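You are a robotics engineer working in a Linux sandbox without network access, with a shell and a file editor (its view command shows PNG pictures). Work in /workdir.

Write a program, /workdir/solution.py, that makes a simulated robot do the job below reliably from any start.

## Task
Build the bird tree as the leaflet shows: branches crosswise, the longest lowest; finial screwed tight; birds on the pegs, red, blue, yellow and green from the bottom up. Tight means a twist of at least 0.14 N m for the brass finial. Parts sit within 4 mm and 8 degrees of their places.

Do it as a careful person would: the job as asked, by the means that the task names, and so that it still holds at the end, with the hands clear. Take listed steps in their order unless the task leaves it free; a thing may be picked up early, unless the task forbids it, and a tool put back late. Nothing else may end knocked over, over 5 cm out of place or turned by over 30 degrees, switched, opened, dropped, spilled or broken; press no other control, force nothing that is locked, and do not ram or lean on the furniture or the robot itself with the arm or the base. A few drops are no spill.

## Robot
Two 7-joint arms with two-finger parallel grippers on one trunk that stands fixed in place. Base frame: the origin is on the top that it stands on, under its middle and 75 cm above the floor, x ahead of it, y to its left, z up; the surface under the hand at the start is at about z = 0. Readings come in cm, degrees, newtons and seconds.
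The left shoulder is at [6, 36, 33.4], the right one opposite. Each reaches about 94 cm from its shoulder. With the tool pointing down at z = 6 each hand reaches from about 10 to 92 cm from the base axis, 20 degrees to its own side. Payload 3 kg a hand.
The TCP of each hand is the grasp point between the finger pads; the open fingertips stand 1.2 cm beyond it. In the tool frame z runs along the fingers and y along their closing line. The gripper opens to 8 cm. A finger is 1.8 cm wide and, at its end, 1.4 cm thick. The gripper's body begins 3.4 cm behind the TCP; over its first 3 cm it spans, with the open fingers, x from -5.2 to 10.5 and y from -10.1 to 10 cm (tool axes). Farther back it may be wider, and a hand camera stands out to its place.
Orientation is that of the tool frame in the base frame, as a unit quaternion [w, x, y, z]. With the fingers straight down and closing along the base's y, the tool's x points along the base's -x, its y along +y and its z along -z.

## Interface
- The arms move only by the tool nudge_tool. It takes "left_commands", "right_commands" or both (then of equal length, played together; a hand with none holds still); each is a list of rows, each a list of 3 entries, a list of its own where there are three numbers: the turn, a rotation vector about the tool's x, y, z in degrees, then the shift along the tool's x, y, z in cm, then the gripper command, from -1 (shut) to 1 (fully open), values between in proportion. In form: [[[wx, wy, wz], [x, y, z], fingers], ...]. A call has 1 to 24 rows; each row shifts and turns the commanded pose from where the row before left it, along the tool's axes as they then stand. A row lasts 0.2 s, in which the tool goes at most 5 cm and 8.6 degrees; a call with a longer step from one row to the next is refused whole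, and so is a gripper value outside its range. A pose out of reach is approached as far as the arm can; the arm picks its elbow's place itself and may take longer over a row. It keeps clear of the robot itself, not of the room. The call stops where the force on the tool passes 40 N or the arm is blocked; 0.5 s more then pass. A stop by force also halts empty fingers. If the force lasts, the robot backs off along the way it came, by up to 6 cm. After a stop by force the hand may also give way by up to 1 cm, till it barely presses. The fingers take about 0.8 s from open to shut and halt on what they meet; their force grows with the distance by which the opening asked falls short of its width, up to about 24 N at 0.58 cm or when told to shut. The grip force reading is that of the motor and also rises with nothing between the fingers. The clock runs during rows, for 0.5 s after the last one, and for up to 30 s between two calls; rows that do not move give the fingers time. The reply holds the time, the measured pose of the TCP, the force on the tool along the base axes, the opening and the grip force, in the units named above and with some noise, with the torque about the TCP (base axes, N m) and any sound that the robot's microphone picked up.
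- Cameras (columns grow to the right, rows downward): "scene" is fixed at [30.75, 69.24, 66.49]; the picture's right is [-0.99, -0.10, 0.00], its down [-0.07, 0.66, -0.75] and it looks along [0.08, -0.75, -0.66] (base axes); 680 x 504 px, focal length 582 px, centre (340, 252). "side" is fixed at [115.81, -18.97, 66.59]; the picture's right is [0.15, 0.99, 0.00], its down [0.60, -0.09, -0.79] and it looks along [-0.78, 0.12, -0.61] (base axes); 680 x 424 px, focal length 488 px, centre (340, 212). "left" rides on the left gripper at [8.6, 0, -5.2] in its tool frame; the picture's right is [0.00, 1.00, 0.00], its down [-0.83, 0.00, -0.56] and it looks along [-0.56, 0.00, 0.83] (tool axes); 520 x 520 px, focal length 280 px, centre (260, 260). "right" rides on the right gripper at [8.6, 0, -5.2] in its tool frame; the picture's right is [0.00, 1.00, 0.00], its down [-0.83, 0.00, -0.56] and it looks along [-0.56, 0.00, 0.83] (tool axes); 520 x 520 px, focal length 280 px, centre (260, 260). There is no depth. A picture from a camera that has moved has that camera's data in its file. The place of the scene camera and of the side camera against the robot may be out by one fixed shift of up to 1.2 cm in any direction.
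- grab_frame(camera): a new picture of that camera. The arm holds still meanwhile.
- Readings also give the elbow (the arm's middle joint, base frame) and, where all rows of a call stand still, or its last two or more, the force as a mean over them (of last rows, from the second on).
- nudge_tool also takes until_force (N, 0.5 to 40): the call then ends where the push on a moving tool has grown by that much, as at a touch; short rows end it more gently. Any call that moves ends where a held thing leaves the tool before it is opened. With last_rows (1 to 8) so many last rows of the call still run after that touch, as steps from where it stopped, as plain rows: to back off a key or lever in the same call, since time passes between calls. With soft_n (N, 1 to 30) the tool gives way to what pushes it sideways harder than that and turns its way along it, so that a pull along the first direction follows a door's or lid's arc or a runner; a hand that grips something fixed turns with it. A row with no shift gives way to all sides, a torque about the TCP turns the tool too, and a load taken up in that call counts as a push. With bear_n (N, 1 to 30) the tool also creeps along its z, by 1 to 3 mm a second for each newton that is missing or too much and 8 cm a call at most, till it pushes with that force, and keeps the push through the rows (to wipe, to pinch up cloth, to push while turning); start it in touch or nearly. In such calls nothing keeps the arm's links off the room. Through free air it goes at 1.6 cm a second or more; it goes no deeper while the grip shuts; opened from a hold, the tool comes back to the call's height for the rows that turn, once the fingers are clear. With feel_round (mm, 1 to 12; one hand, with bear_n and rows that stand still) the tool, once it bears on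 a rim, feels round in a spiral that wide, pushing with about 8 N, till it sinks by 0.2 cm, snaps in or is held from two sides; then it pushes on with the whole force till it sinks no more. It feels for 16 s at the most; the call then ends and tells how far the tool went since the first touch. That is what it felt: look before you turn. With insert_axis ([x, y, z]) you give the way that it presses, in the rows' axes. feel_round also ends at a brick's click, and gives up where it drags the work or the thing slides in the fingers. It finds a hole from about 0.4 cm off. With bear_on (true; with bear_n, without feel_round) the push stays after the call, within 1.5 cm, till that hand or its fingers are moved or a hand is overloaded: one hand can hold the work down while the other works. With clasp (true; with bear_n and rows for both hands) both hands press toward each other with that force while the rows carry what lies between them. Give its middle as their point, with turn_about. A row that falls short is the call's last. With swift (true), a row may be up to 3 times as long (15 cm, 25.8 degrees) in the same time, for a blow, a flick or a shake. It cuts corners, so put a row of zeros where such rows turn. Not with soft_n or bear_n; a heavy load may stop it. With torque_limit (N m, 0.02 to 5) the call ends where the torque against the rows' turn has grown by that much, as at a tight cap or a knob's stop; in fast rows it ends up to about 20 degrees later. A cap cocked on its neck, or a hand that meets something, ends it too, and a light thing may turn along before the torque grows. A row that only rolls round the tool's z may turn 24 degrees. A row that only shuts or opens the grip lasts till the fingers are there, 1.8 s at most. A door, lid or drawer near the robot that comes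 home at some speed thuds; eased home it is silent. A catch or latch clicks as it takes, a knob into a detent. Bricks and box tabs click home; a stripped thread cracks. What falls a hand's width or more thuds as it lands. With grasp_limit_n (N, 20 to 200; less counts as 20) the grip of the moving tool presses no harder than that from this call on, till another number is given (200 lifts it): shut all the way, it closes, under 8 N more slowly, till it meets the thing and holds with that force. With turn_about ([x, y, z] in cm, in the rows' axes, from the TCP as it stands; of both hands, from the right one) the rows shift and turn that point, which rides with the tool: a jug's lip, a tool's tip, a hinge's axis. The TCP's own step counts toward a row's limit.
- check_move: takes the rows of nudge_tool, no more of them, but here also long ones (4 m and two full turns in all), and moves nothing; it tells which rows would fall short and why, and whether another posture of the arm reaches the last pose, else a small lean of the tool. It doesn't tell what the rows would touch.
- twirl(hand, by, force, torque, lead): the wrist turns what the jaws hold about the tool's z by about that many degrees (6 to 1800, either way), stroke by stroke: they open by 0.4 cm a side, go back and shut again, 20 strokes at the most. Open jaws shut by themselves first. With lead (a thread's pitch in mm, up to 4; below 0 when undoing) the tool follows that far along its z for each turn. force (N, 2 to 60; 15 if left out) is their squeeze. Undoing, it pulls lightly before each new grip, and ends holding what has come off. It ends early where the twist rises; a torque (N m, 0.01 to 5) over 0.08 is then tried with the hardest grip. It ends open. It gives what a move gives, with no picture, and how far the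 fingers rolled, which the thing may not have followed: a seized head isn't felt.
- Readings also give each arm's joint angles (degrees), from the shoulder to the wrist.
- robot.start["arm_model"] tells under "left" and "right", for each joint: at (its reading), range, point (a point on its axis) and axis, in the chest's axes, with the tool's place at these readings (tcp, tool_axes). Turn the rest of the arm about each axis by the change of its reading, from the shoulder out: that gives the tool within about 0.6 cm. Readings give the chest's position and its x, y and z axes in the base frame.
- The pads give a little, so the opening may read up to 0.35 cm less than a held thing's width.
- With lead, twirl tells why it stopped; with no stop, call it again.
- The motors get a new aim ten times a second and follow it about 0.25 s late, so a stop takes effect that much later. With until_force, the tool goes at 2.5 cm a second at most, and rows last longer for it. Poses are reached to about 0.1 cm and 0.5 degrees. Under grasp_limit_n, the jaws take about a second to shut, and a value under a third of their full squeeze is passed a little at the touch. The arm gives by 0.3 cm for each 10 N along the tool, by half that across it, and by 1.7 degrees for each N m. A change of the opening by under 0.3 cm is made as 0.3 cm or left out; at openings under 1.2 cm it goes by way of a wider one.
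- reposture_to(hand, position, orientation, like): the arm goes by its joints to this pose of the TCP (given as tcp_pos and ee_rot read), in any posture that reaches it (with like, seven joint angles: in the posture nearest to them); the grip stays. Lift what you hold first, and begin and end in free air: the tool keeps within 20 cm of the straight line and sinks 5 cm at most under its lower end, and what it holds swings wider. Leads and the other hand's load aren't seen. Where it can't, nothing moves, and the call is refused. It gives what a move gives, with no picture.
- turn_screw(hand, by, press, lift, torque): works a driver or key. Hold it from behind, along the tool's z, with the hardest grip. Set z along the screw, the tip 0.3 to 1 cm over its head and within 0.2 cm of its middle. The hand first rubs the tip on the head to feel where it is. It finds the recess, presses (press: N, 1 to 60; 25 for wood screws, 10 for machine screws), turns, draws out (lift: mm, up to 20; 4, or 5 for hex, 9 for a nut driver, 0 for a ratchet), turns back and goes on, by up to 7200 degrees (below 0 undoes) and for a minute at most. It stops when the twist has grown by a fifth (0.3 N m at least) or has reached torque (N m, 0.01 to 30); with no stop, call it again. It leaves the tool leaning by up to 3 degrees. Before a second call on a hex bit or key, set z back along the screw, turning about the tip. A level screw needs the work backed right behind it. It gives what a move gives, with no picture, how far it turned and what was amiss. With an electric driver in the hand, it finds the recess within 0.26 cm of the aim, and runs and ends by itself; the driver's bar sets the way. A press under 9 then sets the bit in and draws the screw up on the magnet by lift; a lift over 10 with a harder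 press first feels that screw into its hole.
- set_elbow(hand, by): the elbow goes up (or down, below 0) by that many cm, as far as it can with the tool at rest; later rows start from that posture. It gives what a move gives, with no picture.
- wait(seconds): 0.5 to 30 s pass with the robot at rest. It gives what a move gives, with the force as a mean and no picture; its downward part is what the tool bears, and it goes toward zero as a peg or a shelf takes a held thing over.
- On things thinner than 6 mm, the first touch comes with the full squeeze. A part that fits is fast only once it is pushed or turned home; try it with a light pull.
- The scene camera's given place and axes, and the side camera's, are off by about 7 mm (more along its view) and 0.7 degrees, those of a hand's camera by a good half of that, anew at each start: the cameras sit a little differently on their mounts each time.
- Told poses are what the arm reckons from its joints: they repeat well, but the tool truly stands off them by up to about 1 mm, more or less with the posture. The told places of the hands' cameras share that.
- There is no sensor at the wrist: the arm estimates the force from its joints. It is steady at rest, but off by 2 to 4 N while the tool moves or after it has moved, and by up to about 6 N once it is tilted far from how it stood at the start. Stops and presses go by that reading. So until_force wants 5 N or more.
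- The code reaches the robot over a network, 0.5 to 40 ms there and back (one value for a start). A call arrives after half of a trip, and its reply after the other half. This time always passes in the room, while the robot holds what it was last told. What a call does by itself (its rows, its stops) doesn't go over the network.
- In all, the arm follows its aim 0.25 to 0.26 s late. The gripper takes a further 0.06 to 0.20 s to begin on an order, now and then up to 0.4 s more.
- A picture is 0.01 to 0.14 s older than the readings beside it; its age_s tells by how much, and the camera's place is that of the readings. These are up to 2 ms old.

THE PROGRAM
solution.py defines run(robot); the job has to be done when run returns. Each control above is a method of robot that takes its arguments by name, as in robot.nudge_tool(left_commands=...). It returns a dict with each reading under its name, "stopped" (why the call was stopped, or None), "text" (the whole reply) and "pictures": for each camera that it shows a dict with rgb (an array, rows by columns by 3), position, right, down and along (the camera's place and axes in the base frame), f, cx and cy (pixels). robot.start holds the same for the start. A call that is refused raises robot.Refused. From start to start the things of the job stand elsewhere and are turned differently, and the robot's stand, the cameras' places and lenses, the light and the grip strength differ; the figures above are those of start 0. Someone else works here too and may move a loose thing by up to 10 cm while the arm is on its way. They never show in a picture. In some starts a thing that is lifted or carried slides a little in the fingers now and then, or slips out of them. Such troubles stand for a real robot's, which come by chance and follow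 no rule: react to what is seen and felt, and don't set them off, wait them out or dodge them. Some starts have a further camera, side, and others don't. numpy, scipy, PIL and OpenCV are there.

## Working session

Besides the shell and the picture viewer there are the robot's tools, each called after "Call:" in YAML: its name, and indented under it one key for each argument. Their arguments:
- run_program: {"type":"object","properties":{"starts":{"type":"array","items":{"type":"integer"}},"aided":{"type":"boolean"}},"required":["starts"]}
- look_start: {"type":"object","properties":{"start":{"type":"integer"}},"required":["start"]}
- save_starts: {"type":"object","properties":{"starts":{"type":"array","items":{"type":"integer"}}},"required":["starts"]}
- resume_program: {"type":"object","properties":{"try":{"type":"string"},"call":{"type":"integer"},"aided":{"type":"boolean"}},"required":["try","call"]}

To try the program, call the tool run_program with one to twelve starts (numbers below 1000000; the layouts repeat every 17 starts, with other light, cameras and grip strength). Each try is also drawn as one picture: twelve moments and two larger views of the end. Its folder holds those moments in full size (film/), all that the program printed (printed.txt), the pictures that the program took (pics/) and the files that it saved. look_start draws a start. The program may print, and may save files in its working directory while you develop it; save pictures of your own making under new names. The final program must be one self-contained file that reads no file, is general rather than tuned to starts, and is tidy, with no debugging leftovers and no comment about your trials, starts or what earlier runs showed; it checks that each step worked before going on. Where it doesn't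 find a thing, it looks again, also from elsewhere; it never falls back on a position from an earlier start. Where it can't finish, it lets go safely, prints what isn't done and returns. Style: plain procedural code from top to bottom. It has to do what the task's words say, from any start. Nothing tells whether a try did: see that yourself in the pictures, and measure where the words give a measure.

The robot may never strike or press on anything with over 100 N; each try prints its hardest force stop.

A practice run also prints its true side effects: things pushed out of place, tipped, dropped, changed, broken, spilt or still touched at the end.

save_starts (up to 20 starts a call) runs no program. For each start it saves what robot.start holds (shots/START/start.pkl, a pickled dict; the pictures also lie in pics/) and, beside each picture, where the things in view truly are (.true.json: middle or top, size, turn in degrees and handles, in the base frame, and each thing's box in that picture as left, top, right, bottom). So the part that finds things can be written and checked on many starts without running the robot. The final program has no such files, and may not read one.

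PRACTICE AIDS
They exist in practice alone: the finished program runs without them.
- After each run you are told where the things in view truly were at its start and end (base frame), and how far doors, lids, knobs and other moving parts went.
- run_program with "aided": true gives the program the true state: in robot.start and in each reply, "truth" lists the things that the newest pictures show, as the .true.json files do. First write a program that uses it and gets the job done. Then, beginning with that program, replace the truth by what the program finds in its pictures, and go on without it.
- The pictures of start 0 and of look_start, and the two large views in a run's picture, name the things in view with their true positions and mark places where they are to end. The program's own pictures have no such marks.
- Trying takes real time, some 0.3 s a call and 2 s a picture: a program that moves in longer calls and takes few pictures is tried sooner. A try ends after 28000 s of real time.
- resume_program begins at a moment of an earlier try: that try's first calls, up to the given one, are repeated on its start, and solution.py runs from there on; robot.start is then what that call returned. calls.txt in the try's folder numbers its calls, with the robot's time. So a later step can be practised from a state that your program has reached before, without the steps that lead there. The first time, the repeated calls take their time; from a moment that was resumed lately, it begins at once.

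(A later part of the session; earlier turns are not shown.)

```bash
cd /workdir/dev; python sm.py 019 | cut -c1-200; for r in 36 37 38 39 40 41 44 47 48 51; do echo "== $r"; grep -h "DROP\|left the tool\| find " ../runs/019_start$r/log.txt | grep -v SETBACK | sed -E 's/ +/ /g; s/\[ /[/g; s/ [0-9]+s\]/]/; s/([ [-])0\./\1./g; s/stopped.*left the tool.*one/SLIP/; s/err\[[^]]*\]//; s/\[[0-9]+s\]$//' | cut -c1-125 | awk '!/find/||++n[$4 $5]<4' | head -24; done 2>&1 | head -120
```

```text
019_start36 stem:DS2 sp1:DS2 23br:DS2 sp2:DSP2 20br:DS2 sp3:2 15br:2 sp4:DS2 12br:3 finial:DS!S!S!S!S!S!S!S!S!S!S!S!S!S!S
019_start37 stem:DS!!2 sp1:!SDS2 23br:2 sp2:DSP2 20br:DS2 sp3:DS3 15br:DS2 sp4:DS2 12br:DS2 finial:DS1 1red:DSP!S1 2red:DS!!
019_start38 stem:DS14 sp1:DS2 23br:DS2 sp2:2 20br:DS2 sp3:!SDS2 15br:DS2 sp4:2 12br:2 finial:!!!!PDSP1 1red:1 2red:1 1blue:1 2blue:DS!!
019_start39 stem:DS2 sp1:DSP2 23br:DS2 sp2:!2 20br:DS2 sp3:DS2 15br:DS2 sp4:DS2 12br:DS2 finial:!SDS1 1red:DS1 2red:2,?????!S!S!S!S!S!S!S!S!!S!S!S
019_start40 stem:!S!S!S!S!S!S!S!S!S!S!S!S!S!S!S
019_start41 stem:DS2 sp1:DS!!
019_start44 stem:30,!30,!P30,!30,!P!P!2 sp1:PDS!!
019_start47 stem:DS2 sp1:DS2 23br:2 sp2:DS2 20br:DS2 sp3:DS!!
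019_start48 stem:4 sp1:DS2 23br:!2 sp2:2 20br:DS2 sp3:DS2 15br:DS2 sp4:DS2 12br:DS2 finial:DSP1 1red:1 2red:1 1blue:1 2blue:1 1yellow:DS!!
019_start51 stem:DS3 sp1:DS!!
== 36
[71] DROP stem [.03 -29.02 8.5 ] lean 83.0
[83] find [('stem', 'q0.71 [-1.9 -30.18 2.97]  l92.3/92 h-47/180.0')] [.71, .71, .55, .55] 
[121] DROP spacer 1 [7.36 9.38 8.65] lean 1.0
[133] find [('spacer 1', 'q0.85 [7.39 9.25 1.2 ]  l0.0/0 h0/-93.0')] [.85, .85, .27, .25] 
[171] DROP 23 cm branch [-1.46 -21.91 11.32] lean 13.0
[183] find [('23 cm branch', 'no')] [.76, .5, .47, .45] 
[207] find [('23 cm branch', 'q0.76 [-.41 -20.24 2.42]  l3.3/3 h165/165.0')] [.76, .5, .48, .41] 
[247] DROP spacer 2 [-3.02 23.76 7.11] lean 5.0
[259] find [('spacer 2', 'q0.80 [-2.99 23.61 1.2 ]  l0.0/0 h0/7.0')] [.8, .8, .23, .16] 
[316] DROP 20 cm branch [3.02 -21.44 11.05] lean 7.0
[328] find [('20 cm branch', 'q0.84 [2.54 -21.02 1.2 ]  l0.8/0 h60/60.0')] [.84, .84, .48, .45] 
[420] DROP spacer 4 [-7.03 33.58 8.85] lean 1.0
[434] find [('spacer 4', 'q0.80 [-6.97 33.74 1.2 ]  l0.0/0 h0/-20.0')] [.8, .8, .48, .43] 
[501] DROP finial [13.67 8.78 15.17] lean 1.0
[514] find [('finial', 'q0.70 [14.56 11.66 1.29] ')] [.7, .7, .65, .63] 
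[522] find [('finial', 'q0.76 [14.54 11.66 1.33] ')] [.76, .76, .67, .64] 
[530] find [('finial', 'q0.67 [14.55 11.61 1. ] ')] [.67, .67, .63, .63] 
[538] find [('finial', 'q0.76 [14.54 11.64 1.34] ')] [.76, .76, .66, .66] 
[546] find [('finial', 'q0.74 [14.52 11.66 1.34] ')] [.74, .74, .65, .63] 
[554] find [('finial', 'q0.75 [14.54 11.66 1.34] ')] [.75, .75, .65, .63] 
[562] find [('finial', 'q0.75 [14.52 11.69 1.34] ')] [.75, .75, .65, .57] 
[570] find [('finial', 'q0.76 [14.56 11.65 1.34] ')] [.76, .76, .65, .51] 
[578] find [('finial', 'q0.76 [14.52 11.65 1.34] ')] [.76, .76, .66, .64] 
[586] find [('finial', 'q0.79 [14.5 11.61 1.23] ')] [.79, .76, .66, .65] 
== 37
[71] DROP stem [2.93 -25.85 10.29] lean 79.0
[83] find [('stem', 'q0.78 [-5.8 -34.92 2.9 ]  l95.0/95 h-4/38.0')] [.78, .78, .62, .61] 
[125] find [('spacer 1', 'no')] [.32, .0, .0, .0] 
[133] find [('spacer 1', 'no')] [.53, .45, .4, .0] 
[157] find [('spacer 1', 'no')] [.37, .3, .29, .29] 
[198] find [('spacer 1', 'q0.70 [-14.75 34.96 .63]  l25.1/25 h163/-146.0')] [.7, .7, .39, .3] 
[210] DROP spacer 1 [-9.4 27.74 10.72] lean 23.0
[223] find [('spacer 1', 'q0.83 [-7.62 27.3 2.68]  l90.0/90 h-24/-114.0')] [.83, .83, .48, .47] 
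[289] DROP spacer 2 [6.26 11.53 10.19] lean 2.0
[303] find [('spacer 2', 'q0.81 [11.43 13.29 1.2 ]  l0.0/180 h0/-48.0')] [.81, .81, .48, .48] 
[357] DROP 20 cm branch [2. -22.8 12.8] lean 3.0
[369] find [('20 cm branch', 'q0.76 [2.15 -23.14 1.74]  l5.8/7 h100/100.0')] [.76, .76, .42, .41] 
[409] DROP spacer 3 [12.21 5.46 8.01] lean .0
[422] find [('spacer 3', 'q0.78 [12.33 5.41 1.2 ]  l0.0/0 h0/-147.0')] [.78, .78, .29, .28] 
[463] DROP 15 cm branch [6.49 -28.02 7.32] lean 1.0
[475] find [('15 cm branch', 'q0.77 [6.53 -27.93 1.21] ')] [.77, .77, .37, .36] 
[513] DROP spacer 4 [5.18 32.87 9.35] lean 1.0
[525] find [('spacer 4', 'q0.92 [5.23 25.13 1.2 ]  l0.0/0 h0/-21.0')] [.92, .92, .36, .35] 
[567] DROP 12 cm branch [10.67 -7.97 13.62] lean 1.0
[579] find [('12 cm branch', 'q0.75 [10.67 -8.08 1.19]  l0.2/0 h169/-12.0')] [.75, .75, .33, .29] 
[617] DROP finial [11.26 14.55 13.04] lean 1.0
[631] find [('finial', 'q0.77 [11.22 14.55 1.2 ] ')] [.77, .77, .59] 
[674] DROP first red bird [1.64 17.77 8.81] lean 2.0
[687] find [('first red bird', 'q0.77 [2.7 16.31 2.74]  l93.1/93 h-18/-32.0')] [.77, .76] 
== 38
[70] DROP stem [1.41 -26.82 9.06] lean 80.0
[82] find [('stem', 'q0.80 [.49 -27.53 3.75]  l95.8/96 h-4/-134.0')] [.8, .77, .57, .55] 
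[157] DROP spacer 1 [14.55 6.89 6.59] lean 3.0
[169] find [('spacer 1', 'q0.82 [18.57 4.71 1.48]  l89.3/90 h-17/-107.0')] [.82, .82, .3, .19] 
[208] DROP 23 cm branch [.45 -23.34 8.9 ] lean 10.0
[220] find [('23 cm branch', 'q0.78 [.47 -24.77 2.2 ]  l0.4/0 h156/156.0')] [.78, .4, .4, .39] 
[287] DROP 20 cm branch [-.03 -25.88 6.67] lean 1.0
[299] find [('20 cm branch', 'q0.82 [-.02 -25.92 1.21]  l0.5/0 h90/90.0')] [.82, .82, .42, .39] 
[335] ! nudge_tool SLIP 
[346] find [('spacer 3', 'q0.81 [11.93 22.07 1.2 ]  l0.0/0 h0/-4.0')] [.81, .81, .25, .23] 
[357] DROP spacer 3 [11.14 13.02 15.63] lean .0
[371] find [('spacer 3', 'q0.79 [11.18 13.03 1.2 ]  l0.0/0 h0/-17.0')] [.79, .79, .33, .24] 
[409] DROP 15 cm branch [6.75 -26.28 7.21] lean 3.0
[421] find [('15 cm branch', 'q0.83 [6.76 -26.42 1.21] ')] [.83, .83, .38, .38] 
[519] DROP finial [14.98 12.63 7.88] lean 95.0
[533] find [('finial', 'q0.77 [14.9 12.57 1.32] ')] [.77, .57, .0, .0] 
[671] DROP second blue bird [-8.94 28.79 7.45] lean 2.0
[685] find [('second blue bird', 'no')] [.75, .75, .27] 
[710] find [('second blue bird', 'no')] [.77, .69, .3] 
[752] find [('second blue bird', 'no')] [.78, .57, .33, .33] 
== 39
[70] DROP stem [-5.23 -33.61 6.46] lean 86.0
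[82] find [('stem', 'q0.85 [-7.18 -34.06 1.79]  l90.1/90 h23/-154.0')] [.85, .85, .61, .53] 
[121] DROP spacer 1 [9.64 20.64 14.1 ] lean 111.0
[135] find [('spacer 1', 'q0.81 [8.05 17.27 2.68]  l89.8/90 h-93/-3.0')] [.81, .81, .37, .21] 
[192] DROP 23 cm branch [-3.18 -26.91 6.67] lean 4.0
[204] find [('23 cm branch', 'q0.80 [-4.07 -27.31 2.59]  l90.4/90 h105/105.0')] [.8, .8, .53, .52] 
[276] DROP 20 cm branch [1.52 -23.8 6.94] lean 4.0
[288] find [('20 cm branch', 'q0.87 [1.71 -23.86 1.21]  l0.5/0 h74/74.0')] [.87, .86, .48, .47] 
[326] DROP spacer 3 [10.73 3.95 17.11] lean 2.0
[338] find [('spacer 3', 'q0.80 [11.11 5.24 2.68]  l89.8/90 h50/140.0')] [.8, .8, .5, .38] 
[377] DROP 15 cm branch [7.25 -26.91 7.97] lean 2.0
[389] find [('15 cm branch', 'q0.86 [7.31 -26.95 1.19] ')] [.86, .86, .41, .39] 
[426] DROP spacer 4 [-7.11 28.17 9.55] lean 1.0
[440] find [('spacer 4', 'q0.85 [-7.18 28.11 1.2 ]  l0.0/0 h0/106.0')] [.85, .85, .46, .35] 
[479] DROP 12 cm branch [15.48 -22.86 6.36] lean 2.0
[527] ! nudge_tool SLIP 
[538] find [('finial', 'q0.80 [17.61 23.97 . ] ')] [.8, .8, .14] 
[549] DROP finial [14.64 16.75 11.38] lean .0
[562] find [('finial', 'q0.81 [19.43 23.23 . ] '), ('second blue bird', 'q0.59 [18. 7.73 . ]  l0.0/93 h-7/-87.0')] [.81, .81,
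[604] DROP first red bird [-8.43 17.69 4.82] lean 2.0
[618] find [('first red bird', 'q0.76 [-8.38 17.66 1.2 ]  l0.0/0 h158/-113.0')] [.76, .76] 
[701] find [('second red bird', 'q0.65 [-2.18 -8.65 3.16]  l106.1/107 h-127/-179.0')] [.65, .65, .29] 
[716] find [('second red bird', 'q0.72 [-2.18 -8.66 3.18]  l106.2/107 h-127/-179.0')] [.72, .72] 
== 40
[70] ! reposture_to SLIP 
[79] find [('stem', 'q0.82 [-16.31 -37.03 .59]  l89.9/90 h175/-91.0')] [.82, .82, .58, .56] 
[87] find [('stem', 'q0.79 [-16.34 -37.05 .62]  l90.1/90 h-177/-91.0')] [.79, .77, .52, .52] 
[95] find [('stem', 'q0.76 [-16.34 -37.02 .62]  l90.1/90 h-175/-91.0')] [.76, .76, .52, .52] 
[103] find [('stem', 'q0.75 [-16.32 -37.05 .59]  l89.9/90 h177/-91.0')] [.75, .75, .52, .51] 
[111] find [('stem', 'q0.79 [-16.32 -37.06 .59]  l90.0/90 h176/-91.0')] [.79, .79, .52, .51] 
[119] find [('stem', 'q0.79 [-16.3 -37.05 .62]  l90.1/90 h-137/-91.0')] [.79, .79, .52, .52] 
[127] find [('stem', 'q0.77 [-16.31 -37.06 .59]  l89.9/90 h175/-91.0')] [.77, .77, .52, .51] 
[135] find [('stem', 'q0.75 [-16.33 -37.03 .65]  l90.2/90 h-150/-91.0')] [.75, .73, .52, .51] 
[143] find [('stem', 'q0.76 [-16.35 -37.08 .62]  l90.1/90 h-179/-91.0')] [.76, .75, .51, .51] 
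[151] find [('stem', 'q0.78 [-16.33 -37.04 .64]  l90.1/90 h-177/-91.0')] [.78, .74, .52, .51] 
[159] find [('stem', 'q0.77 [-16.32 -37.05 .62]  l90.1/90 h-177/-91.0')] [.77, .77, .52, .51] 
[167] find [('stem', 'q0.80 [-16.32 -37.04 .6 ]  l90.1/90 h-177/-91.0')] [.8, .78, .52, .5] 
[175] find [('stem', 'q0.80 [-16.32 -37.05 .59]  l90.0/90 h179/-91.0')] [.8, .8, .52, .5] 
[183] find [('stem', 'q0.79 [-16.33 -37.03 .61]  l90.1/90 h-151/-91.0')] [.79, .79, .52, .5] 
[191] find [('stem', 'q0.79 [-16.33 -37.05 .61]  l90.0/90 h-179/-91.0')] [.79, .74, .52, .51] 
[199] find [('stem', 'q0.76 [-16.33 -37.05 .59]  l90.0/90 h177/-91.0')] [.76, .76, .52, .52] 
[207] find [('stem', 'q0.75 [-16.34 -37.05 .62]  l90.1/90 h-177/-91.0')] [.75, .75, .5, .5] 
[215] find [('stem', 'q0.80 [-16.34 -37.05 .66]  l90.2/90 h-171/-91.0')] [.8, .77, .52, .5] 
[223] find [('stem', 'q0.77 [-16.32 -37.05 .59]  l90.0/90 h-82/-91.0')] [.77, .77, .52, .5] 
[231] find [('stem', 'q0.77 [-16.32 -37.04 .6 ]  l90.0/90 h-180/-91.0')] [.77, .76, .52, .51] 
[239] find [('stem', 'q0.78 [-16.32 -37.06 .63]  l90.1/90 h-176/-91.0')] [.78, .77, .52, .52] 
== 41
[71] DROP stem [5.09 -32.8 10.75] lean 89.0
```

```bash
cd /workdir; cat mk.sh; wc -l src/*.py; ls runs | tail -30; nproc
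```

```text
#!/bin/bash
# mk.sh [run call [experiment.py]]  builds solution.py with practice hooks
cd /workdir
(for f in src/*.py; do cat $f; echo; done; if [ -n "$1" ]; then echo "_RESUME=('$1',$2)"; else echo "_RESUME=None"; fi; cat dev/hooks.py $3) > solution.py
python -c "import ast;ast.parse(open('solution.py').read())" && python -m pyflakes solution.py 2>/dev/null | grep -v "redefinition of unused '_'" | head
  107 src/a_base.py
  143 src/b_shapes.py
  323 src/c_arm.py
  111 src/d_see.py
  204 src/e_fit.py
  102 src/f_survey.py
  227 src/g_find.py
  320 src/h_plan.py
  464 src/i_act.py
 2001 total
015_start17
015_start19
015_start20
015_start21
015_start23
015_start24
015_start27
015_start31
016_start22
016_start25
016_start26
016_start28
016_start29
016_start30
016_start32
016_start33
016_start34
016_start35
017_start29
018_start29
019_start36
019_start37
019_start38
019_start39
019_start40
019_start41
019_start44
019_start47
019_start48
019_start51
2
```

```bash
cd /workdir; cat src/a_base.py src/b_shapes.py
```

```text
"""Builds the bird tree: stem, spacers and branches, finial, birds.

Lengths are in cm and angles in degrees. A pose is a 4 x 4 matrix in the base frame.
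Each part is found by fitting its shape to the hand cameras' pictures, carried along
paths checked against a model of the table, and looked at again once it is in place.
"""
from itertools import product
from types import SimpleNamespace

import cv2
import numpy as np
from numpy.linalg import inv, norm
from scipy import ndimage
from scipy.sparse.csgraph import dijkstra
from scipy.spatial import ConvexHull
from scipy.spatial.transform import Rotation

HANDS = ("left", "right")
job = SimpleNamespace()


class Setback(Exception):
    """A step did not work as planned; the caller looks again and retries."""


class Failure(Exception):
    """The job cannot be finished."""


# ---------------------------------------------------------------- geometry

def shift(x=0.0, y=0.0, z=0.0):
    pose = np.eye(4)
    pose[:3, 3] = x, y, z
    return pose


def spin(vector):
    """The pose that turns by a rotation vector."""
    pose = np.eye(4)
    pose[:3, :3] = Rotation.from_rotvec(vector, degrees=True).as_matrix()
    return pose


def turn(axis, angle):
    return spin([angle * (axis == name) for name in "xyz"])


def apply(pose, points):
    return points @ np.swapaxes(pose[..., :3, :3], -1, -2) + pose[..., None, :3, 3]


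def moved(pose, offset):
    return shift(*offset) @ pose


def rotation_between(a, b):
    """The rotation vector from pose a to pose b, in a's axes."""
    relative = np.swapaxes(a[..., :3, :3], -1, -2) @ b[..., :3, :3]
    return Rotation.from_matrix(relative).as_rotvec(degrees=True)


def heading_of(vector):
    return np.degrees(np.arctan2(vector[1], vector[0]))


def lean_of(pose):
    return np.degrees(np.arccos(np.clip(pose[..., 2, 2], -1, 1)))


def pointing(heading, tilt=0.0):
    """The tool's turn when its camera looks toward a heading; a positive tilt lowers the camera."""
    return turn("z", heading) @ turn("y", 180 - tilt)


def block(low, high, frame=np.eye(4), rounding=0.0):
    """An obstacle: a box between two corners in a frame, with rounded edges."""
    low, high = np.array(low, float), np.array(high, float)
    return frame @ shift(*(low + high) / 2), (high - low) / 2 - rounding, rounding


def ball(centre, radius):
    return shift(*centre), np.zeros(3), radius


def skin(box, spacing):
    """Points spread over the faces of a box."""
    frame, half = box[0], box[1] + box[2]
    ticks = [np.linspace(-h, h, int(np.ceil(2 * h / spacing)) + 1) for h in half]
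    points = np.array(list(product(*ticks)))
    return apply(frame, points[(np.abs(points) > half - 1e-6).any(1)])


def gaps(points, boxes):
    """The distance of each point to the nearest of some boxes, below zero inside one."""
    points = points.astype(np.float32)
    nearest = np.full(points.shape[:-1], 50, np.float32)
    for frame, half, rounding in boxes:
        frame = inv(frame).astype(np.float32)
        beyond = np.abs(points @ frame[:3, :3].T + frame[:3, 3]) - half.astype(np.float32)
        x, y, z = np.moveaxis(beyond, -1, 0)
        outside = np.sqrt(np.maximum(x, 0) ** 2 + np.maximum(y, 0) ** 2 + np.maximum(z, 0) ** 2)
        inside = np.minimum(np.maximum(np.maximum(x, y), z), 0)
        nearest = np.minimum(nearest, outside + inside - rounding)
    return nearest


# ---------------------------------------------------------------- the shapes of the kit

BOARD_TOP, BOARD_HALF = 1.2, (13.5, 44.0)
BASE_TOP, BASE_HALF, STEM_FOOT = 4.0, 5.5, 1.8
STEM_WOOD, STEM_LENGTH = 19.2, 20.0
SPACER_HEIGHT, BRANCH_THICKNESS, PEG_HEIGHT = 3.2, 1.0, 0.85
BRANCH_LENGTHS = (23.0, 20.0, 15.0, 12.0)
BIRD_COLOURS, ROUND_KINDS = ("red", "blue", "yellow", "green"), ("spacer", "finial")


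def lathe(profile, frame=np.eye(4), sides=20):
    """The corners of a turned piece, given as (radius, height) pairs."""
    angles = (np.arange(sides) + 0.5) * 2 * np.pi / sides
    return apply(frame, np.array([(r * np.cos(a), r * np.sin(a), z) for r, z in profile for a in angles]))


def egg(radii, frame, rings=11):
    angles = np.linspace(0.1, np.pi - 0.1, rings)
    return apply(frame, lathe(zip(np.sin(angles), np.cos(angles)), sides=2 * rings) * radii)


def brick(low, high, frame=np.eye(4)):
    return apply(frame, np.array(list(product(*zip(low, high))), float))


def square(half, z):
    return lathe([(half * np.sqrt(2), z)], sides=4)


def edge_samples(start, end, facing, other_facing, piece):
    length = norm(end - start)
    count = int(np.ceil(length / (0.25 + 0.02 * length)))
    return [(*(start + (end - start) * (k + 0.5) / count), *((end - start) / count), *facing, *other_facing, piece)
            for k in range(count)]


def make_shape(pieces, rims=(), stressed=(), bore=0.0, **more):
    """A shape of convex pieces, with points along their edges and along the rims of its holes.

    The edges of the stressed pieces count for more in a fit.
    """
    planes, samples = [], []
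    for piece, corners in enumerate(pieces):
        hull = ConvexHull(corners)
        planes.append(np.unique(hull.equations.round(4), axis=0))
        for face, side in product(range(len(hull.simplices)), range(3)):
            other = hull.neighbors[face, side]
            facing, other_facing = hull.equations[[face, other], :3]
            if other > face and facing @ other_facing < 0.9999:
                samples += edge_samples(*corners[np.delete(hull.simplices[face], side)], facing, other_facing, piece)
    for corners, up in rims:
        for start, end in zip(corners, np.roll(corners, 1, 0)):
            samples += edge_samples(start, end, (0, 0, up), (0, 0, up), -1)
    samples = np.array(samples)
    keep = np.ones(len(samples), bool)
    for (piece, walls), sign in product(enumerate(planes), (0.03, -0.03)):
        beside = samples[:, :3] + sign * (samples[:, 6:9] - samples[:, 9:12])
        keep &= (samples[:, 12] == piece) | (samples[:, 12] < 0) | ((beside @ walls[:, :3].T + walls[:, 3]).max(1) > 0)
    point, run, facing, other_facing, piece = np.split(samples[keep], [3, 6, 9, 12], 1)
    crease = ((facing * other_facing).sum(1) < 0.6) | (piece[:, 0] < 0)
    return SimpleNamespace(pieces=pieces, corners=np.vstack(pieces), planes=planes, point=point, run=run, facing=facing,
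                           other_facing=other_facing, piece=piece[:, 0], crease=crease,
                           stress=np.where(np.isin(piece[:, 0], stressed), 5, 1), bore=bore, **more)


def base_shape():
    return make_shape([brick((-BASE_HALF, -BASE_HALF, BASE_TOP - 0.01), (BASE_HALF, BASE_HALF, BASE_TOP))],
                      [(square(0.63, BASE_TOP), 1)], middle=np.array([0, 0, BASE_TOP]), outline=(BASE_HALF, BASE_HALF))


def stem_shape():
    """Its frame is at the lower end, z along it."""
    pieces = [brick((-0.58, -0.58, 0.02), (0.58, 0.58, STEM_WOOD - 0.02)), lathe([(0.25, STEM_WOOD), (0.25, STEM_LENGTH)], sides=12)]
    return make_shape(pieces, stressed=[1], middle=np.array([0, 0, 9.6]), outline=(9.0, 0.65), boxes=[block((-0.6, -0.6, 0), (0.6, 0.6, STEM_LENGTH))])


def spacer_shape():
    return make_shape([lathe([(1.5, 0), (1.5, SPACER_HEIGHT)])],
                      [(lathe([(0.93, 0)]), -1), (lathe([(0.93, SPACER_HEIGHT)]), 1)], bore=0.93,
                      middle=np.array([0, 0, 1.6]), outline=(0, 1.6),
                      boxes=[block((-1.5, -1.5, -0.1), (1.5, 1.5, 3.3), rounding=0.9)])


def branch_shape(length):
    """Its frame is under the hub, x along it."""
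    half, top = length / 2, BRANCH_THICKNESS
    corners = [shift(x * (half - 0.6), y * 0.3) for x, y in product((-1, 1), repeat=2)]
    pegs = [shift(side * (half - 1.1), 0, top) for side in (-1, 1)]
    pieces = [np.vstack([lathe([(0.59, 0.02), (0.59, top - 0.02)], corner, 16) for corner in corners]),
              brick((-1.39, -1.39, 0.02), (1.39, 1.39, top - 0.02))]
    pieces += [lathe([(0.18, 0), (0.18, PEG_HEIGHT - 0.15), (0.08, PEG_HEIGHT)], peg, 12) for peg in pegs]
    boxes = [block((-half, -0.9, 0), (half, 0.9, top)), block((-1.4, -1.4, 0), (1.4, 1.4, top))]
    boxes += [block((-0.25, -0.25, 0), (0.25, 0.25, PEG_HEIGHT), peg) for peg in pegs]
    return make_shape(pieces, [(square(0.65, top), 1), (square(0.65, 0), -1)], [2, 3], middle=np.array([0, 0, 0.5]),
                      outline=(half - 0.9, 0.95), boxes=boxes, pegs=pegs)


def finial_shape():
    return make_shape([lathe([(1.21, 0), (1.21, 1.58), (0.62, 2.54), (0.02, 3.03)], sides=24)],
                      middle=np.array([0, 0, 1.2]), outline=(0, 1.25),
                      boxes=[block((-1.25, -1.25, -0.2), (1.25, 1.25, 3.0), rounding=0.9)])


def bird_shape():
    """Its frame is under the foot, x where the beak points."""
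    tail = (0, -0.52, -0.13), (1.6, 0.52, 0.13), shift(-2.1, 0, 2.21) @ turn("y", 35)
    body = [(1.4 * np.sqrt(1 - ((z - 1.1) / 1.7) ** 2), z) for z in np.arange(0, 2.8, 0.3)]
    pieces = [lathe(body, sides=24), egg((0.87, 0.87, 0.88), shift(0.3, 0, 2.84), 13), brick(*tail),
              lathe([(0.27, -0.6), (0.01, 0)], shift(1.78, 0, 2.85) @ turn("y", 90), 10)]
    pieces += [egg((0.96, 0.22, 0.61), shift(-0.19, side * 1.26, 1.41) @ turn("y", 22), 9) for side in (-1, 1)]
    boxes = [block((-1.4, -1.4, -0.25), (1.4, 1.4, 2.6), rounding=1.25), ball((0.3, 0, 2.84), 0.87), block(*tail)]
    return make_shape(pieces, middle=np.array([0, 0, 1.5]), outline=(0, 1.45), boxes=boxes)


def kit():
    """All parts in the order in which they go on, each with the level of the tree that it belongs to."""
    def part(name, kind, shape, level):
        return SimpleNamespace(name=name, kind=kind, shape=shape, level=level, pose=None, hand=None, built=False,
                               last_place=job.site[:3, 3])

    spacer, bird = spacer_shape(), bird_shape()
    parts = [part("stem", "stem", stem_shape(), 0)]
    for level, length in enumerate(BRANCH_LENGTHS):
        parts += [part("spacer %d" % (level + 1), "spacer", spacer, level),
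                  part("%d cm branch" % length, "branch", branch_shape(length), level)]
    parts.append(part("finial", "finial", finial_shape(), 4))
    for (level, colour), which in product(enumerate(BIRD_COLOURS), ("first", "second")):
        parts.append(part("%s %s bird" % (which, colour), colour, bird, level))
    return parts


def furniture(site):
    """The board, the base between its cleats, and the two rests for the stem."""
    (x, y), half = BOARD_HALF, BASE_HALF
    return [block((-x, -y, -1), (x, y, BOARD_TOP), site), block((-half, -half, 0), (half, half, BASE_TOP), site),
            block((-half - 1, -2.8, 0), (half + 1, 2.8, 2.3), site), block((-2.8, -half - 1, 0), (2.8, half + 1, 2.3), site),
            block((-12.6, -33.5, 0), (-9, -32.5, 1.9), site), block((-12.6, -20.9, 0), (-9, -19.9, 1.9), site)]


def part_boxes(part, pose):
    return [(pose @ frame, half, rounding) for frame, half, rounding in part.shape.boxes]
```

```bash
cd /workdir; cat src/h_plan.py
```

```text
# ---------------------------------------------------------------- where each part belongs

JAW_ROOM, LOOK_BACK, AIM_BACK, STEP_ASIDE, HOVER, LONGEST_SLIDE = 0.6, 7.0, 4.0, 1.5, 1.5, 7.0
SHALLOW, DEAD_END = 5.0, 30.0
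DRAG = 1.0  # Tightening the finial turns the branches back by this much.


def mate_of(part):
    """The thing that a part goes into or onto."""
    if part.kind in BIRD_COLOURS:
        return [other for other in job.parts if other.kind == "branch"][part.level]
    return job.base if part.kind == "stem" else job.parts[0]


def seats(part):
    """The poses in which a part is in its place, and how far above them it begins to go on."""
    mate, quarters = mate_of(part).pose, [turn("z", angle) for angle in range(0, 360, 90)]
    if part.kind == "stem":
        return mate @ shift(z=STEM_FOOT) @ np.array(quarters), BASE_TOP - STEM_FOOT
    forward = turn("z", heading_of(job.site[:, 0]) - heading_of(mate[:, 0]))
    if part.kind in BIRD_COLOURS:
        pegs = [mate @ peg @ forward for peg in mate_of(part).shape.pegs]
        perched = [other.pose[:3, 3] for other in job.parts if other.kind == part.kind and other.built and other is not part]
        return np.array([peg for peg in pegs if all(norm(peg[:3, 3] - foot) > 4 for foot in perched)]), PEG_HEIGHT
    height = BASE_TOP - STEM_FOOT + part.level * (SPACER_HEIGHT + BRANCH_THICKNESS)
    turns = [turn("z", angle) for angle in range(0, 360, 15)]
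    if part.kind == "finial":
        height = STEM_WOOD
    elif part.kind == "branch":
        height, turns = height + SPACER_HEIGHT, [forward @ turn("z", DRAG) @ about for about in quarters[1 - part.level % 2::2]]
    else:
        turns = turns[::2] + [about @ shift(z=SPACER_HEIGHT) @ turn("x", 180) for about in turns[::2]]
    return mate @ shift(z=height) @ np.array(turns), STEM_LENGTH - height


# ---------------------------------------------------------------- choosing a grasp

def stem_grasps():
    """Each grasp is: how the part turns as the jaws close, the tool's pose on it then, its width there and a cost."""
    for roll, z, side, pitch, back in product((-14, -7, 0, 7, 14), (7, 10, 13), range(0, 360, 90), range(-120, -50, 10), (0.2, 0.5, 0.8)):
        yield (turn("z", roll), shift(z=z) @ pointing(side, pitch) @ shift(z=-back), 1.18,
               abs(roll) / 25 + abs(z - 10) / 10 + abs(pitch + 70) / 60 + back)


def branch_grasps(shape):
    """By the hub, across an arm, over an arm's faces when it lies on its side, or by a peg."""
    spots = [x for x in (0, -2.7, 2.7, -4.5, 4.5, -6.5, 6.5) if abs(x) < shape.outline[0]]
    holds = [(shift(x, 0, z), 1.8 if x else 2.8, abs(x) / 4 + z - 1.4) for x in spots for z in (1.4, 1.7)]
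    holds += [(shift(x, 0, 0.5) @ turn("x", side) @ shift(z=z), 1.0, abs(x) / 4 + z + 1)
              for x in (-3.2, 3.2) for side in (-90, 90) for z in (0, 0.6, 1.2)]
    for roll, (hold, width, cost), side, pitch in product((0, -9, 9, -18, 18), holds, (0, 180), range(-50, 40, 10)):
        yield shift(z=0.5) @ turn("x", roll) @ shift(z=-0.5), hold @ pointing(side, pitch), width, cost + abs(roll) / 22
    for peg, side in product(shape.pegs, range(45, 405, 45)):
        yield np.eye(4), peg @ shift(z=1.55) @ pointing(side), 0.36, SHALLOW + 2 * abs(np.cos(np.radians(side)))


def round_grasps(width, holds, step):
    """Across the axis, at some heights on it and with the tool drawn back by some way."""
    for (z, back), side, pitch in product(holds, np.arange(0, 360, step), np.arange(-180, 180, 7.5)):
        yield (np.eye(4), shift(z=z) @ pointing(side, pitch) @ shift(z=-back), width,
               back / 2 + abs(z - holds[0][0]) / 3 + SHALLOW * (back > 1))


def end_grasps(length):
    """From end to end, for a part that lies against something."""
    for side, flip, pitch, back in product(range(0, 360, 15), (0, 180), (-30, 0, 20), (0.1, 0.6)):
        yield np.eye(4), shift(z=length / 2) @ turn("z", side) @ turn("x", 90) @ pointing(flip, pitch) @ shift(z=-back), length, SHALLOW + 0.5


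def bird_grasps(shape):
    """By the body where the fingers miss the tail, from tail to breast, or by the head."""
    body = list(round_grasps(2.75, [(1.1, 0.35), (1.1, 0.7), (1.4, 0.45), (0.65, 0.1), (1.1, 1.15), (0.65, 1.15)], 7.5))
    gap = least_gap(inv(np.array([grasp[1] for grasp in body])), clustered(skin(shape.boxes[2], 0.2)), finger_boxes(2.75))
    yield from (grasp for grasp, room in zip(body, gap) if room > 0.08)
    for off, flip, pitch, back in product(np.arange(-22.5, 23, 7.5), (90, 270), np.arange(-135, 136, 7.5), (0, 0.4, 0.8)):
        yield (np.eye(4), shift(-0.4, 0, 1.85) @ turn("z", off) @ turn("y", -7) @ pointing(flip, pitch) @ shift(z=-back), 3.5,
               1 + abs(off) / 12 + back)
    for side, flip, pitch in product(range(-45, 46, 15), (0, 180), range(-30, 31, 15)):
        yield np.eye(4), shift(0.3, 0, 2.84) @ pointing(side + flip, pitch) @ shift(z=-0.75), 1.74, SHALLOW + 1 + abs(pitch) / 60
    yield from end_grasps(3.7)


def grasps_of(part):
    """A table of the grasps in which the hand is clear of the part itself.

    Those that cost SHALLOW or more are only good for moving it to a better spot.
    """
    shape = part.shape
    if not hasattr(shape, "grasps"):
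        if part.kind == "spacer":
            found = [*round_grasps(3.0, [(1.6, 0.1), (2.2, 0.1), (1.0, 0.1), (1.6, 0.6), (2.2, 0.6), (1.6, 1.1)], 30), *end_grasps(3.2)]
        elif part.kind == "finial":
            found = round_grasps(2.42, [(0.8, 0.3), (0.8, 0.65), (1.35, 0.4), (0.8, 1.05), (0.8, 1.35), (1.5, 1.05)], 15)
        else:
            found = stem_grasps() if part.kind == "stem" else branch_grasps(shape) if part.kind == "branch" else bird_grasps(shape)
        roll, tool, width, cost = map(np.array, zip(*found))
        clear = np.min([least_gap(tool, job.body[hand], shape.boxes) for hand in HANDS], 0) > 0.35
        shape.grasps = np.rec.fromarrays([roll @ tool, tool, width, cost], dtype=[
            ("taken", float, (4, 4)), ("held", float, (4, 4)), ("width", float), ("cost", float)])[clear]
    return shape.grasps


def committed(part):
    """Whether a part is in the hand, so that a little less room and reach will do than a new plan asks for."""
    return part.hand is not None


def room_for(hand, part, tools, widths, steps):
    """The least room that the opened hand has at some poses, each shifted by some steps along its own axes.

    Below zero it has too little. The part that it works on is not in its way.
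    """
    boxes, room, slack = obstacles(hand, part), np.full(len(tools), 2.0), 0.15 * committed(part)
    ground, things = boxes[:len(job.ground)], boxes[len(job.ground):]
    for width in np.unique(widths):
        fingers = clustered(finger_points(width + JAW_ROOM))
        for step, (cloud, near, margin, gain) in product(steps, [(fingers, ground, 0.12, 20), (job.body[hand], ground, 0.3, 2),
                                                                 (job.body[hand], things, 0.6, 1), (fingers, things, 0.25, 2)]):
            some = np.flatnonzero((widths == width) & (room > 0))
            room[some] = np.minimum(room[some], gain * (least_gap(tools[some] @ shift(*step), cloud, near) - margin + slack))
    return room


def sidesteps(back):
    """The least steps from a part to where the hand looks at it from either side."""
    return [(0, side * STEP_ASIDE, -back) for side in (-1, 1)]


def way_out(back):
    return [(0, 0, -z) for z in np.arange(0, back, 2)] + sidesteps(back)


def tightness(room):
    return np.where(room > 0, 0.35 / (np.abs(room) + 0.25), np.inf)


def with_reach(hand, part, tools, cost, back):
    """Costs of tool poses with that of the arm's posture added, infinite where it does not get there or has failed twice."""
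    failures = sum((norm((tools - pose)[:, :3, 3], axis=1) < 3) & (norm((tools - pose)[:, :3, :3], axis=(1, 2)) < 0.45)
                   for who, pose in job.failed if who == hand)
    cost = cost + np.where(failures > 1, np.inf, 2 * failures)
    some = np.flatnonzero(np.isfinite(cost))
    if len(some):
        keys = np.hstack([np.round(tools[some, :3, 3] / 2.5), np.round(tools[some, :3, :2].reshape(-1, 6) * 4)])
        _, first, alike = np.unique(keys + 0.0, axis=0, return_index=True, return_inverse=True)
        least_ease = 0.45 - 0.35 * committed(part)
        postures, effort = best_postures(hand, tools[some[first]], least_ease, sidesteps(back))
        cost[some] += effort[alike.ravel()]
        some, postures = some[np.isfinite(cost[some])], postures[alike.ravel()][np.isfinite(cost[some])]
        if len(some):
            postures, ease = solve_arm(hand, tools[some], postures)
            cost[some[(ease < 0.7 * least_ease) | (arm_gap(hand, postures) < 1 + least_ease)]] = np.inf
    return cost


def ground_costs(hand, part, tools, widths):
    """What it costs to take up or put down a part with the tool at some poses."""
    cost = np.full(len(tools), np.inf)
    down = np.flatnonzero(tools[:, 2, 2] < -0.45)
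    cost[down] = tightness(room_for(hand, part, tools[down], widths[down], way_out(LOOK_BACK))) + 1 + tools[down, 2, 2]
    return with_reach(hand, part, tools, cost, LOOK_BACK)


def raised(tools, seat, height):
    """Tool poses shifted along the way in which a part goes onto its seat."""
    tools = np.array(tools)
    tools[..., :3, 3] += np.multiply.outer(height, seat[:3, 2])
    return tools


def mount_costs(hand, part, held, widths):
    """For each way to hold a part and each of its seats: the cost, and how high above the seat it is let go."""
    poses, entry = seats(part)
    tools = (poses @ held[:, None]).reshape(-1, 4, 4)
    keys = np.column_stack([tools[:, :3].reshape(-1, 12), np.repeat(widths, len(poses))]).round(2)
    _, first, alike = np.unique(keys + 0.0, axis=0, return_index=True, return_inverse=True)
    tools, widths = tools[first], np.repeat(widths, len(poses))[first]
    room, drop = np.where(tools[:, 2, 2] < 0.2, 2.5, -1.0), np.full(len(tools), np.inf)
    if part.kind == "finial":
        room[tools[:, :3, 2] @ poses[0, :3, 2] > -0.9985] = -1
    some = np.flatnonzero(room > 0)
    room[some] = room_for(hand, part, raised(tools[some], poses[0], entry + HOVER), widths[some], way_out(AIM_BACK))
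    cost = np.full(len(tools), np.inf)
    highest = min(LONGEST_SLIDE, max(entry - 3, 0)) if part.kind in ("spacer", "branch") else 0.5 * (part.kind == "finial")
    for height in sorted({*np.arange(0, entry + 1, 1.0), highest})[::-1]:
        some = np.flatnonzero(room > 0)
        lowered = raised(tools[some], poses[0], height)
        room[some] = np.minimum(room[some], room_for(hand, part, lowered, widths[some], [(0, 0, 0)]))
        if height <= highest:
            here = tightness(np.minimum(room[some], room_for(hand, part, lowered, widths[some], way_out(AIM_BACK)[1:])))
            better = here + 0.15 * height < cost[some]
            cost[some[better]], drop[some[better]] = here[better] + 0.15 * height, height
    cost = with_reach(hand, part, raised(tools, poses[0], entry + HOVER), cost + 0.8 * np.maximum(0.5 - tools[:, 2, 0], 0), AIM_BACK)
    return cost[alike].reshape(len(held), len(poses)), drop[alike].reshape(len(held), len(poses))


def free_spots(part):
    """Clear places on the board, well apart from each other, the roomiest first."""
    spots = apply(job.site, floor_grid(np.array([-9.0, -4, 0, 4, 10.5]), np.arange(-38.0, 39, 4), BOARD_TOP).reshape(-1, 3))
    room = gaps(spots[:, None] + [(0, 0, 2), (0, 0, 8)], obstacles("left", part)[2:]).min(1)
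    merit = np.where(room > 4, np.minimum(room, 11) - norm(spots[:, :2] - (48, 0), axis=1) / 7, -np.inf)
    chosen = []
    while len(chosen) < 3 and np.isfinite(merit.max()):
        chosen.append(spots[merit.argmax()])
        merit[norm(spots - chosen[-1], axis=1) < 9] = -np.inf
    return chosen


def ways_to_rest(part, upright):
    """Each way is: how the part comes to rest, how far it is tilted off that when let go, and how high.

    A part that is let go a little tilted rights itself. A lying bird may be rolled to get its tail out of the way.
    """
    if upright:
        tilts = {"stem": [], "branch": [0]}.get(part.kind, [0, -6, 6, -12, 12, -18, 18, -24, 24])
        return [(np.eye(4), tilt, 0.05) for tilt in tilts]
    rolls = (0, -27, 27) if part.kind in BIRD_COLOURS and lean_of(part.pose) > 60 else [0]
    return [(moved(part.pose, -part.pose[:3, 3]) @ turn("z", roll), 0, height) for roll in rolls for height in (0.1, 0.7)]


def resting_poses(part, spot, attitude):
    lowest = apply(attitude, part.shape.corners - part.shape.middle)[:, 2].min()
    turns = np.array([turn("z", angle) for angle in range(0, 360, 30)])
    return shift(*spot) @ shift(z=-lowest) @ turns @ attitude @ shift(*-part.shape.middle)


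def useful_grasps(part, spot, attitude):
    """For each hand, the best grasps on a part that rests in the open, and what it costs to go on from them."""
    key, pose = tuple(attitude[:3, :3].round(1).ravel()), resting_poses(part, np.array([150, 0, 0]), attitude)[0]
    if key not in job.worked_out:
        grasps = grasps_of(part)
        grasps = grasps[((pose @ grasps.taken)[:, 2, 2] < -0.6) & (grasps.cost < SHALLOW)]
        grasps = grasps[room_for("left", part, pose @ grasps.taken, grasps.width, [(0, 0, 0)]) > 0]
        job.worked_out[key] = []
        for hand in HANDS:
            cost = mount_costs(hand, part, grasps.held, grasps.width)[0].min(1, initial=np.inf)
            if lean_of(attitude) > 10:
                some = np.argsort(grasps.cost + 8 * grasps.held[:, 2, 2])[:30]
                cost[some] = np.minimum(cost[some], putting_costs(hand, part, grasps.held[some], grasps.width[some], spot, True)[0])
            best = np.argsort(cost + grasps.cost)[:min(25, np.isfinite(cost).sum())]
            job.worked_out[key].append((hand, grasps[best], (cost + grasps.cost)[best]))
    return job.worked_out[key]


def onward_costs(part, spot, attitude):
    """For each resting pose on a spot, what it costs to get the part from there onto its seat."""
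    key, poses = (*attitude[:3, :3].round(1).ravel(), *spot.round()), resting_poses(part, spot, attitude)
    if key not in job.worked_out:
        least = np.full(len(poses), DEAD_END)
        for hand, grasps, cost in useful_grasps(part, spot, attitude):
            tools = (poses[:, None] @ grasps.taken).reshape(-1, 4, 4)
            cost = cost + ground_costs(hand, part, tools, np.tile(grasps.width, len(poses))).reshape(len(poses), len(grasps))
            least = np.minimum(least, cost.min(1, initial=np.inf))
        body = clustered(np.vstack([skin(box, 1) for box in part.shape.boxes]))
        job.worked_out[key] = np.where(least_gap(poses, body, obstacles("left", part)[2:]) > 1.5, least, np.inf)
    return job.worked_out[key]


def putting_costs(hand, part, held, widths, spot, upright):
    """For each way to hold a part: the least cost to leave it on a spot and go on from there, and the tool's pose."""
    best, chosen = np.full(len(held), np.inf), np.array(held)
    for attitude, tilt, height in ways_to_rest(part, upright):
        poses, costs = resting_poses(part, spot, attitude), onward_costs(part, spot, attitude) + abs(tilt) / 6 + 2 * height
        some = np.flatnonzero(best > 2 + costs.min())
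        if len(some):
            tools = poses[:, None] @ np.array([spin(tilt * tool[:3, 1]) @ tool for tool in held[some]])
            tools[..., 2, 3] += spot[2] + height - apply(tools[0] @ inv(held[some]), part.shape.corners)[..., 2].min(1)
            cost = ground_costs(hand, part, tools.reshape(-1, 4, 4), np.tile(widths[some], len(poses)))
            cost = cost.reshape(len(poses), -1) + costs[:, None]
            better = cost.min(0) < best[some]
            best[some[better]] = cost.min(0)[better]
            chosen[some[better]] = tools[cost.argmin(0), np.arange(len(some))][better]
    return best, chosen


def stopovers(part):
    """Where and whether upright to put a part down for a new grasp, the better choices first."""
    return [(spot, upright) for upright, spot in product((True, False), free_spots(part))]


def choose_grasp(part, hands, like=None):
    """The hand and grasp with which a loose part gets onto its seat, or else onto a spot from which it does.

    With like, only grasps that are turned much like that pose count.
    """
    options = []
    for hand in hands:
        grasps = grasps_of(part)
        if like is not None:
            tools = part.pose @ grasps.taken
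            grasps = grasps[(norm(rotation_between(like, tools), axis=1) < 20) & can_slide_to(hand, tools)]
        cost = ground_costs(hand, part, part.pose @ grasps.taken, grasps.width) + grasps.cost
        options.append((hand, grasps[np.isfinite(cost)], cost[np.isfinite(cost)]))
    best = (np.inf, None, None)
    for spot, upright in [(None, None)] + stopovers(part):
        for hand, grasps, cost in options:
            if spot is None:
                some = np.flatnonzero(grasps.cost < SHALLOW)
            else:
                some = np.argsort(cost + 5 * upright * np.maximum(grasps.held[:, 2, 2], -0.75))[:40]
            if len(some):
                grasps = grasps[some]
                cost = cost[some] + (mount_costs(hand, part, grasps.held, grasps.width)[0].min(1) if spot is None
                                     else putting_costs(hand, part, grasps.held, grasps.width, spot, upright)[0])
                best = min(best, (cost.min(), hand, grasps[cost.argmin()]), key=lambda option: option[0])
        if best[0] < DEAD_END:
            break
    job.debug_plan = (best[0], upright, spot)
    return best[1:]


def choose_stopover(part):
    """The tool's pose for putting a held part down and whether it then stands; no pose if there is no room."""
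    best = (np.inf, None, None)
    for spot, upright in stopovers(part):
        cost, tools = putting_costs(part.hand, part, inv(part.in_hand)[None], np.array([part.width]), spot, upright)
        best = min(best, (cost[0], tools[0], upright), key=lambda option: option[0])
        if best[0] < DEAD_END:
            break
    return best[1:]
```

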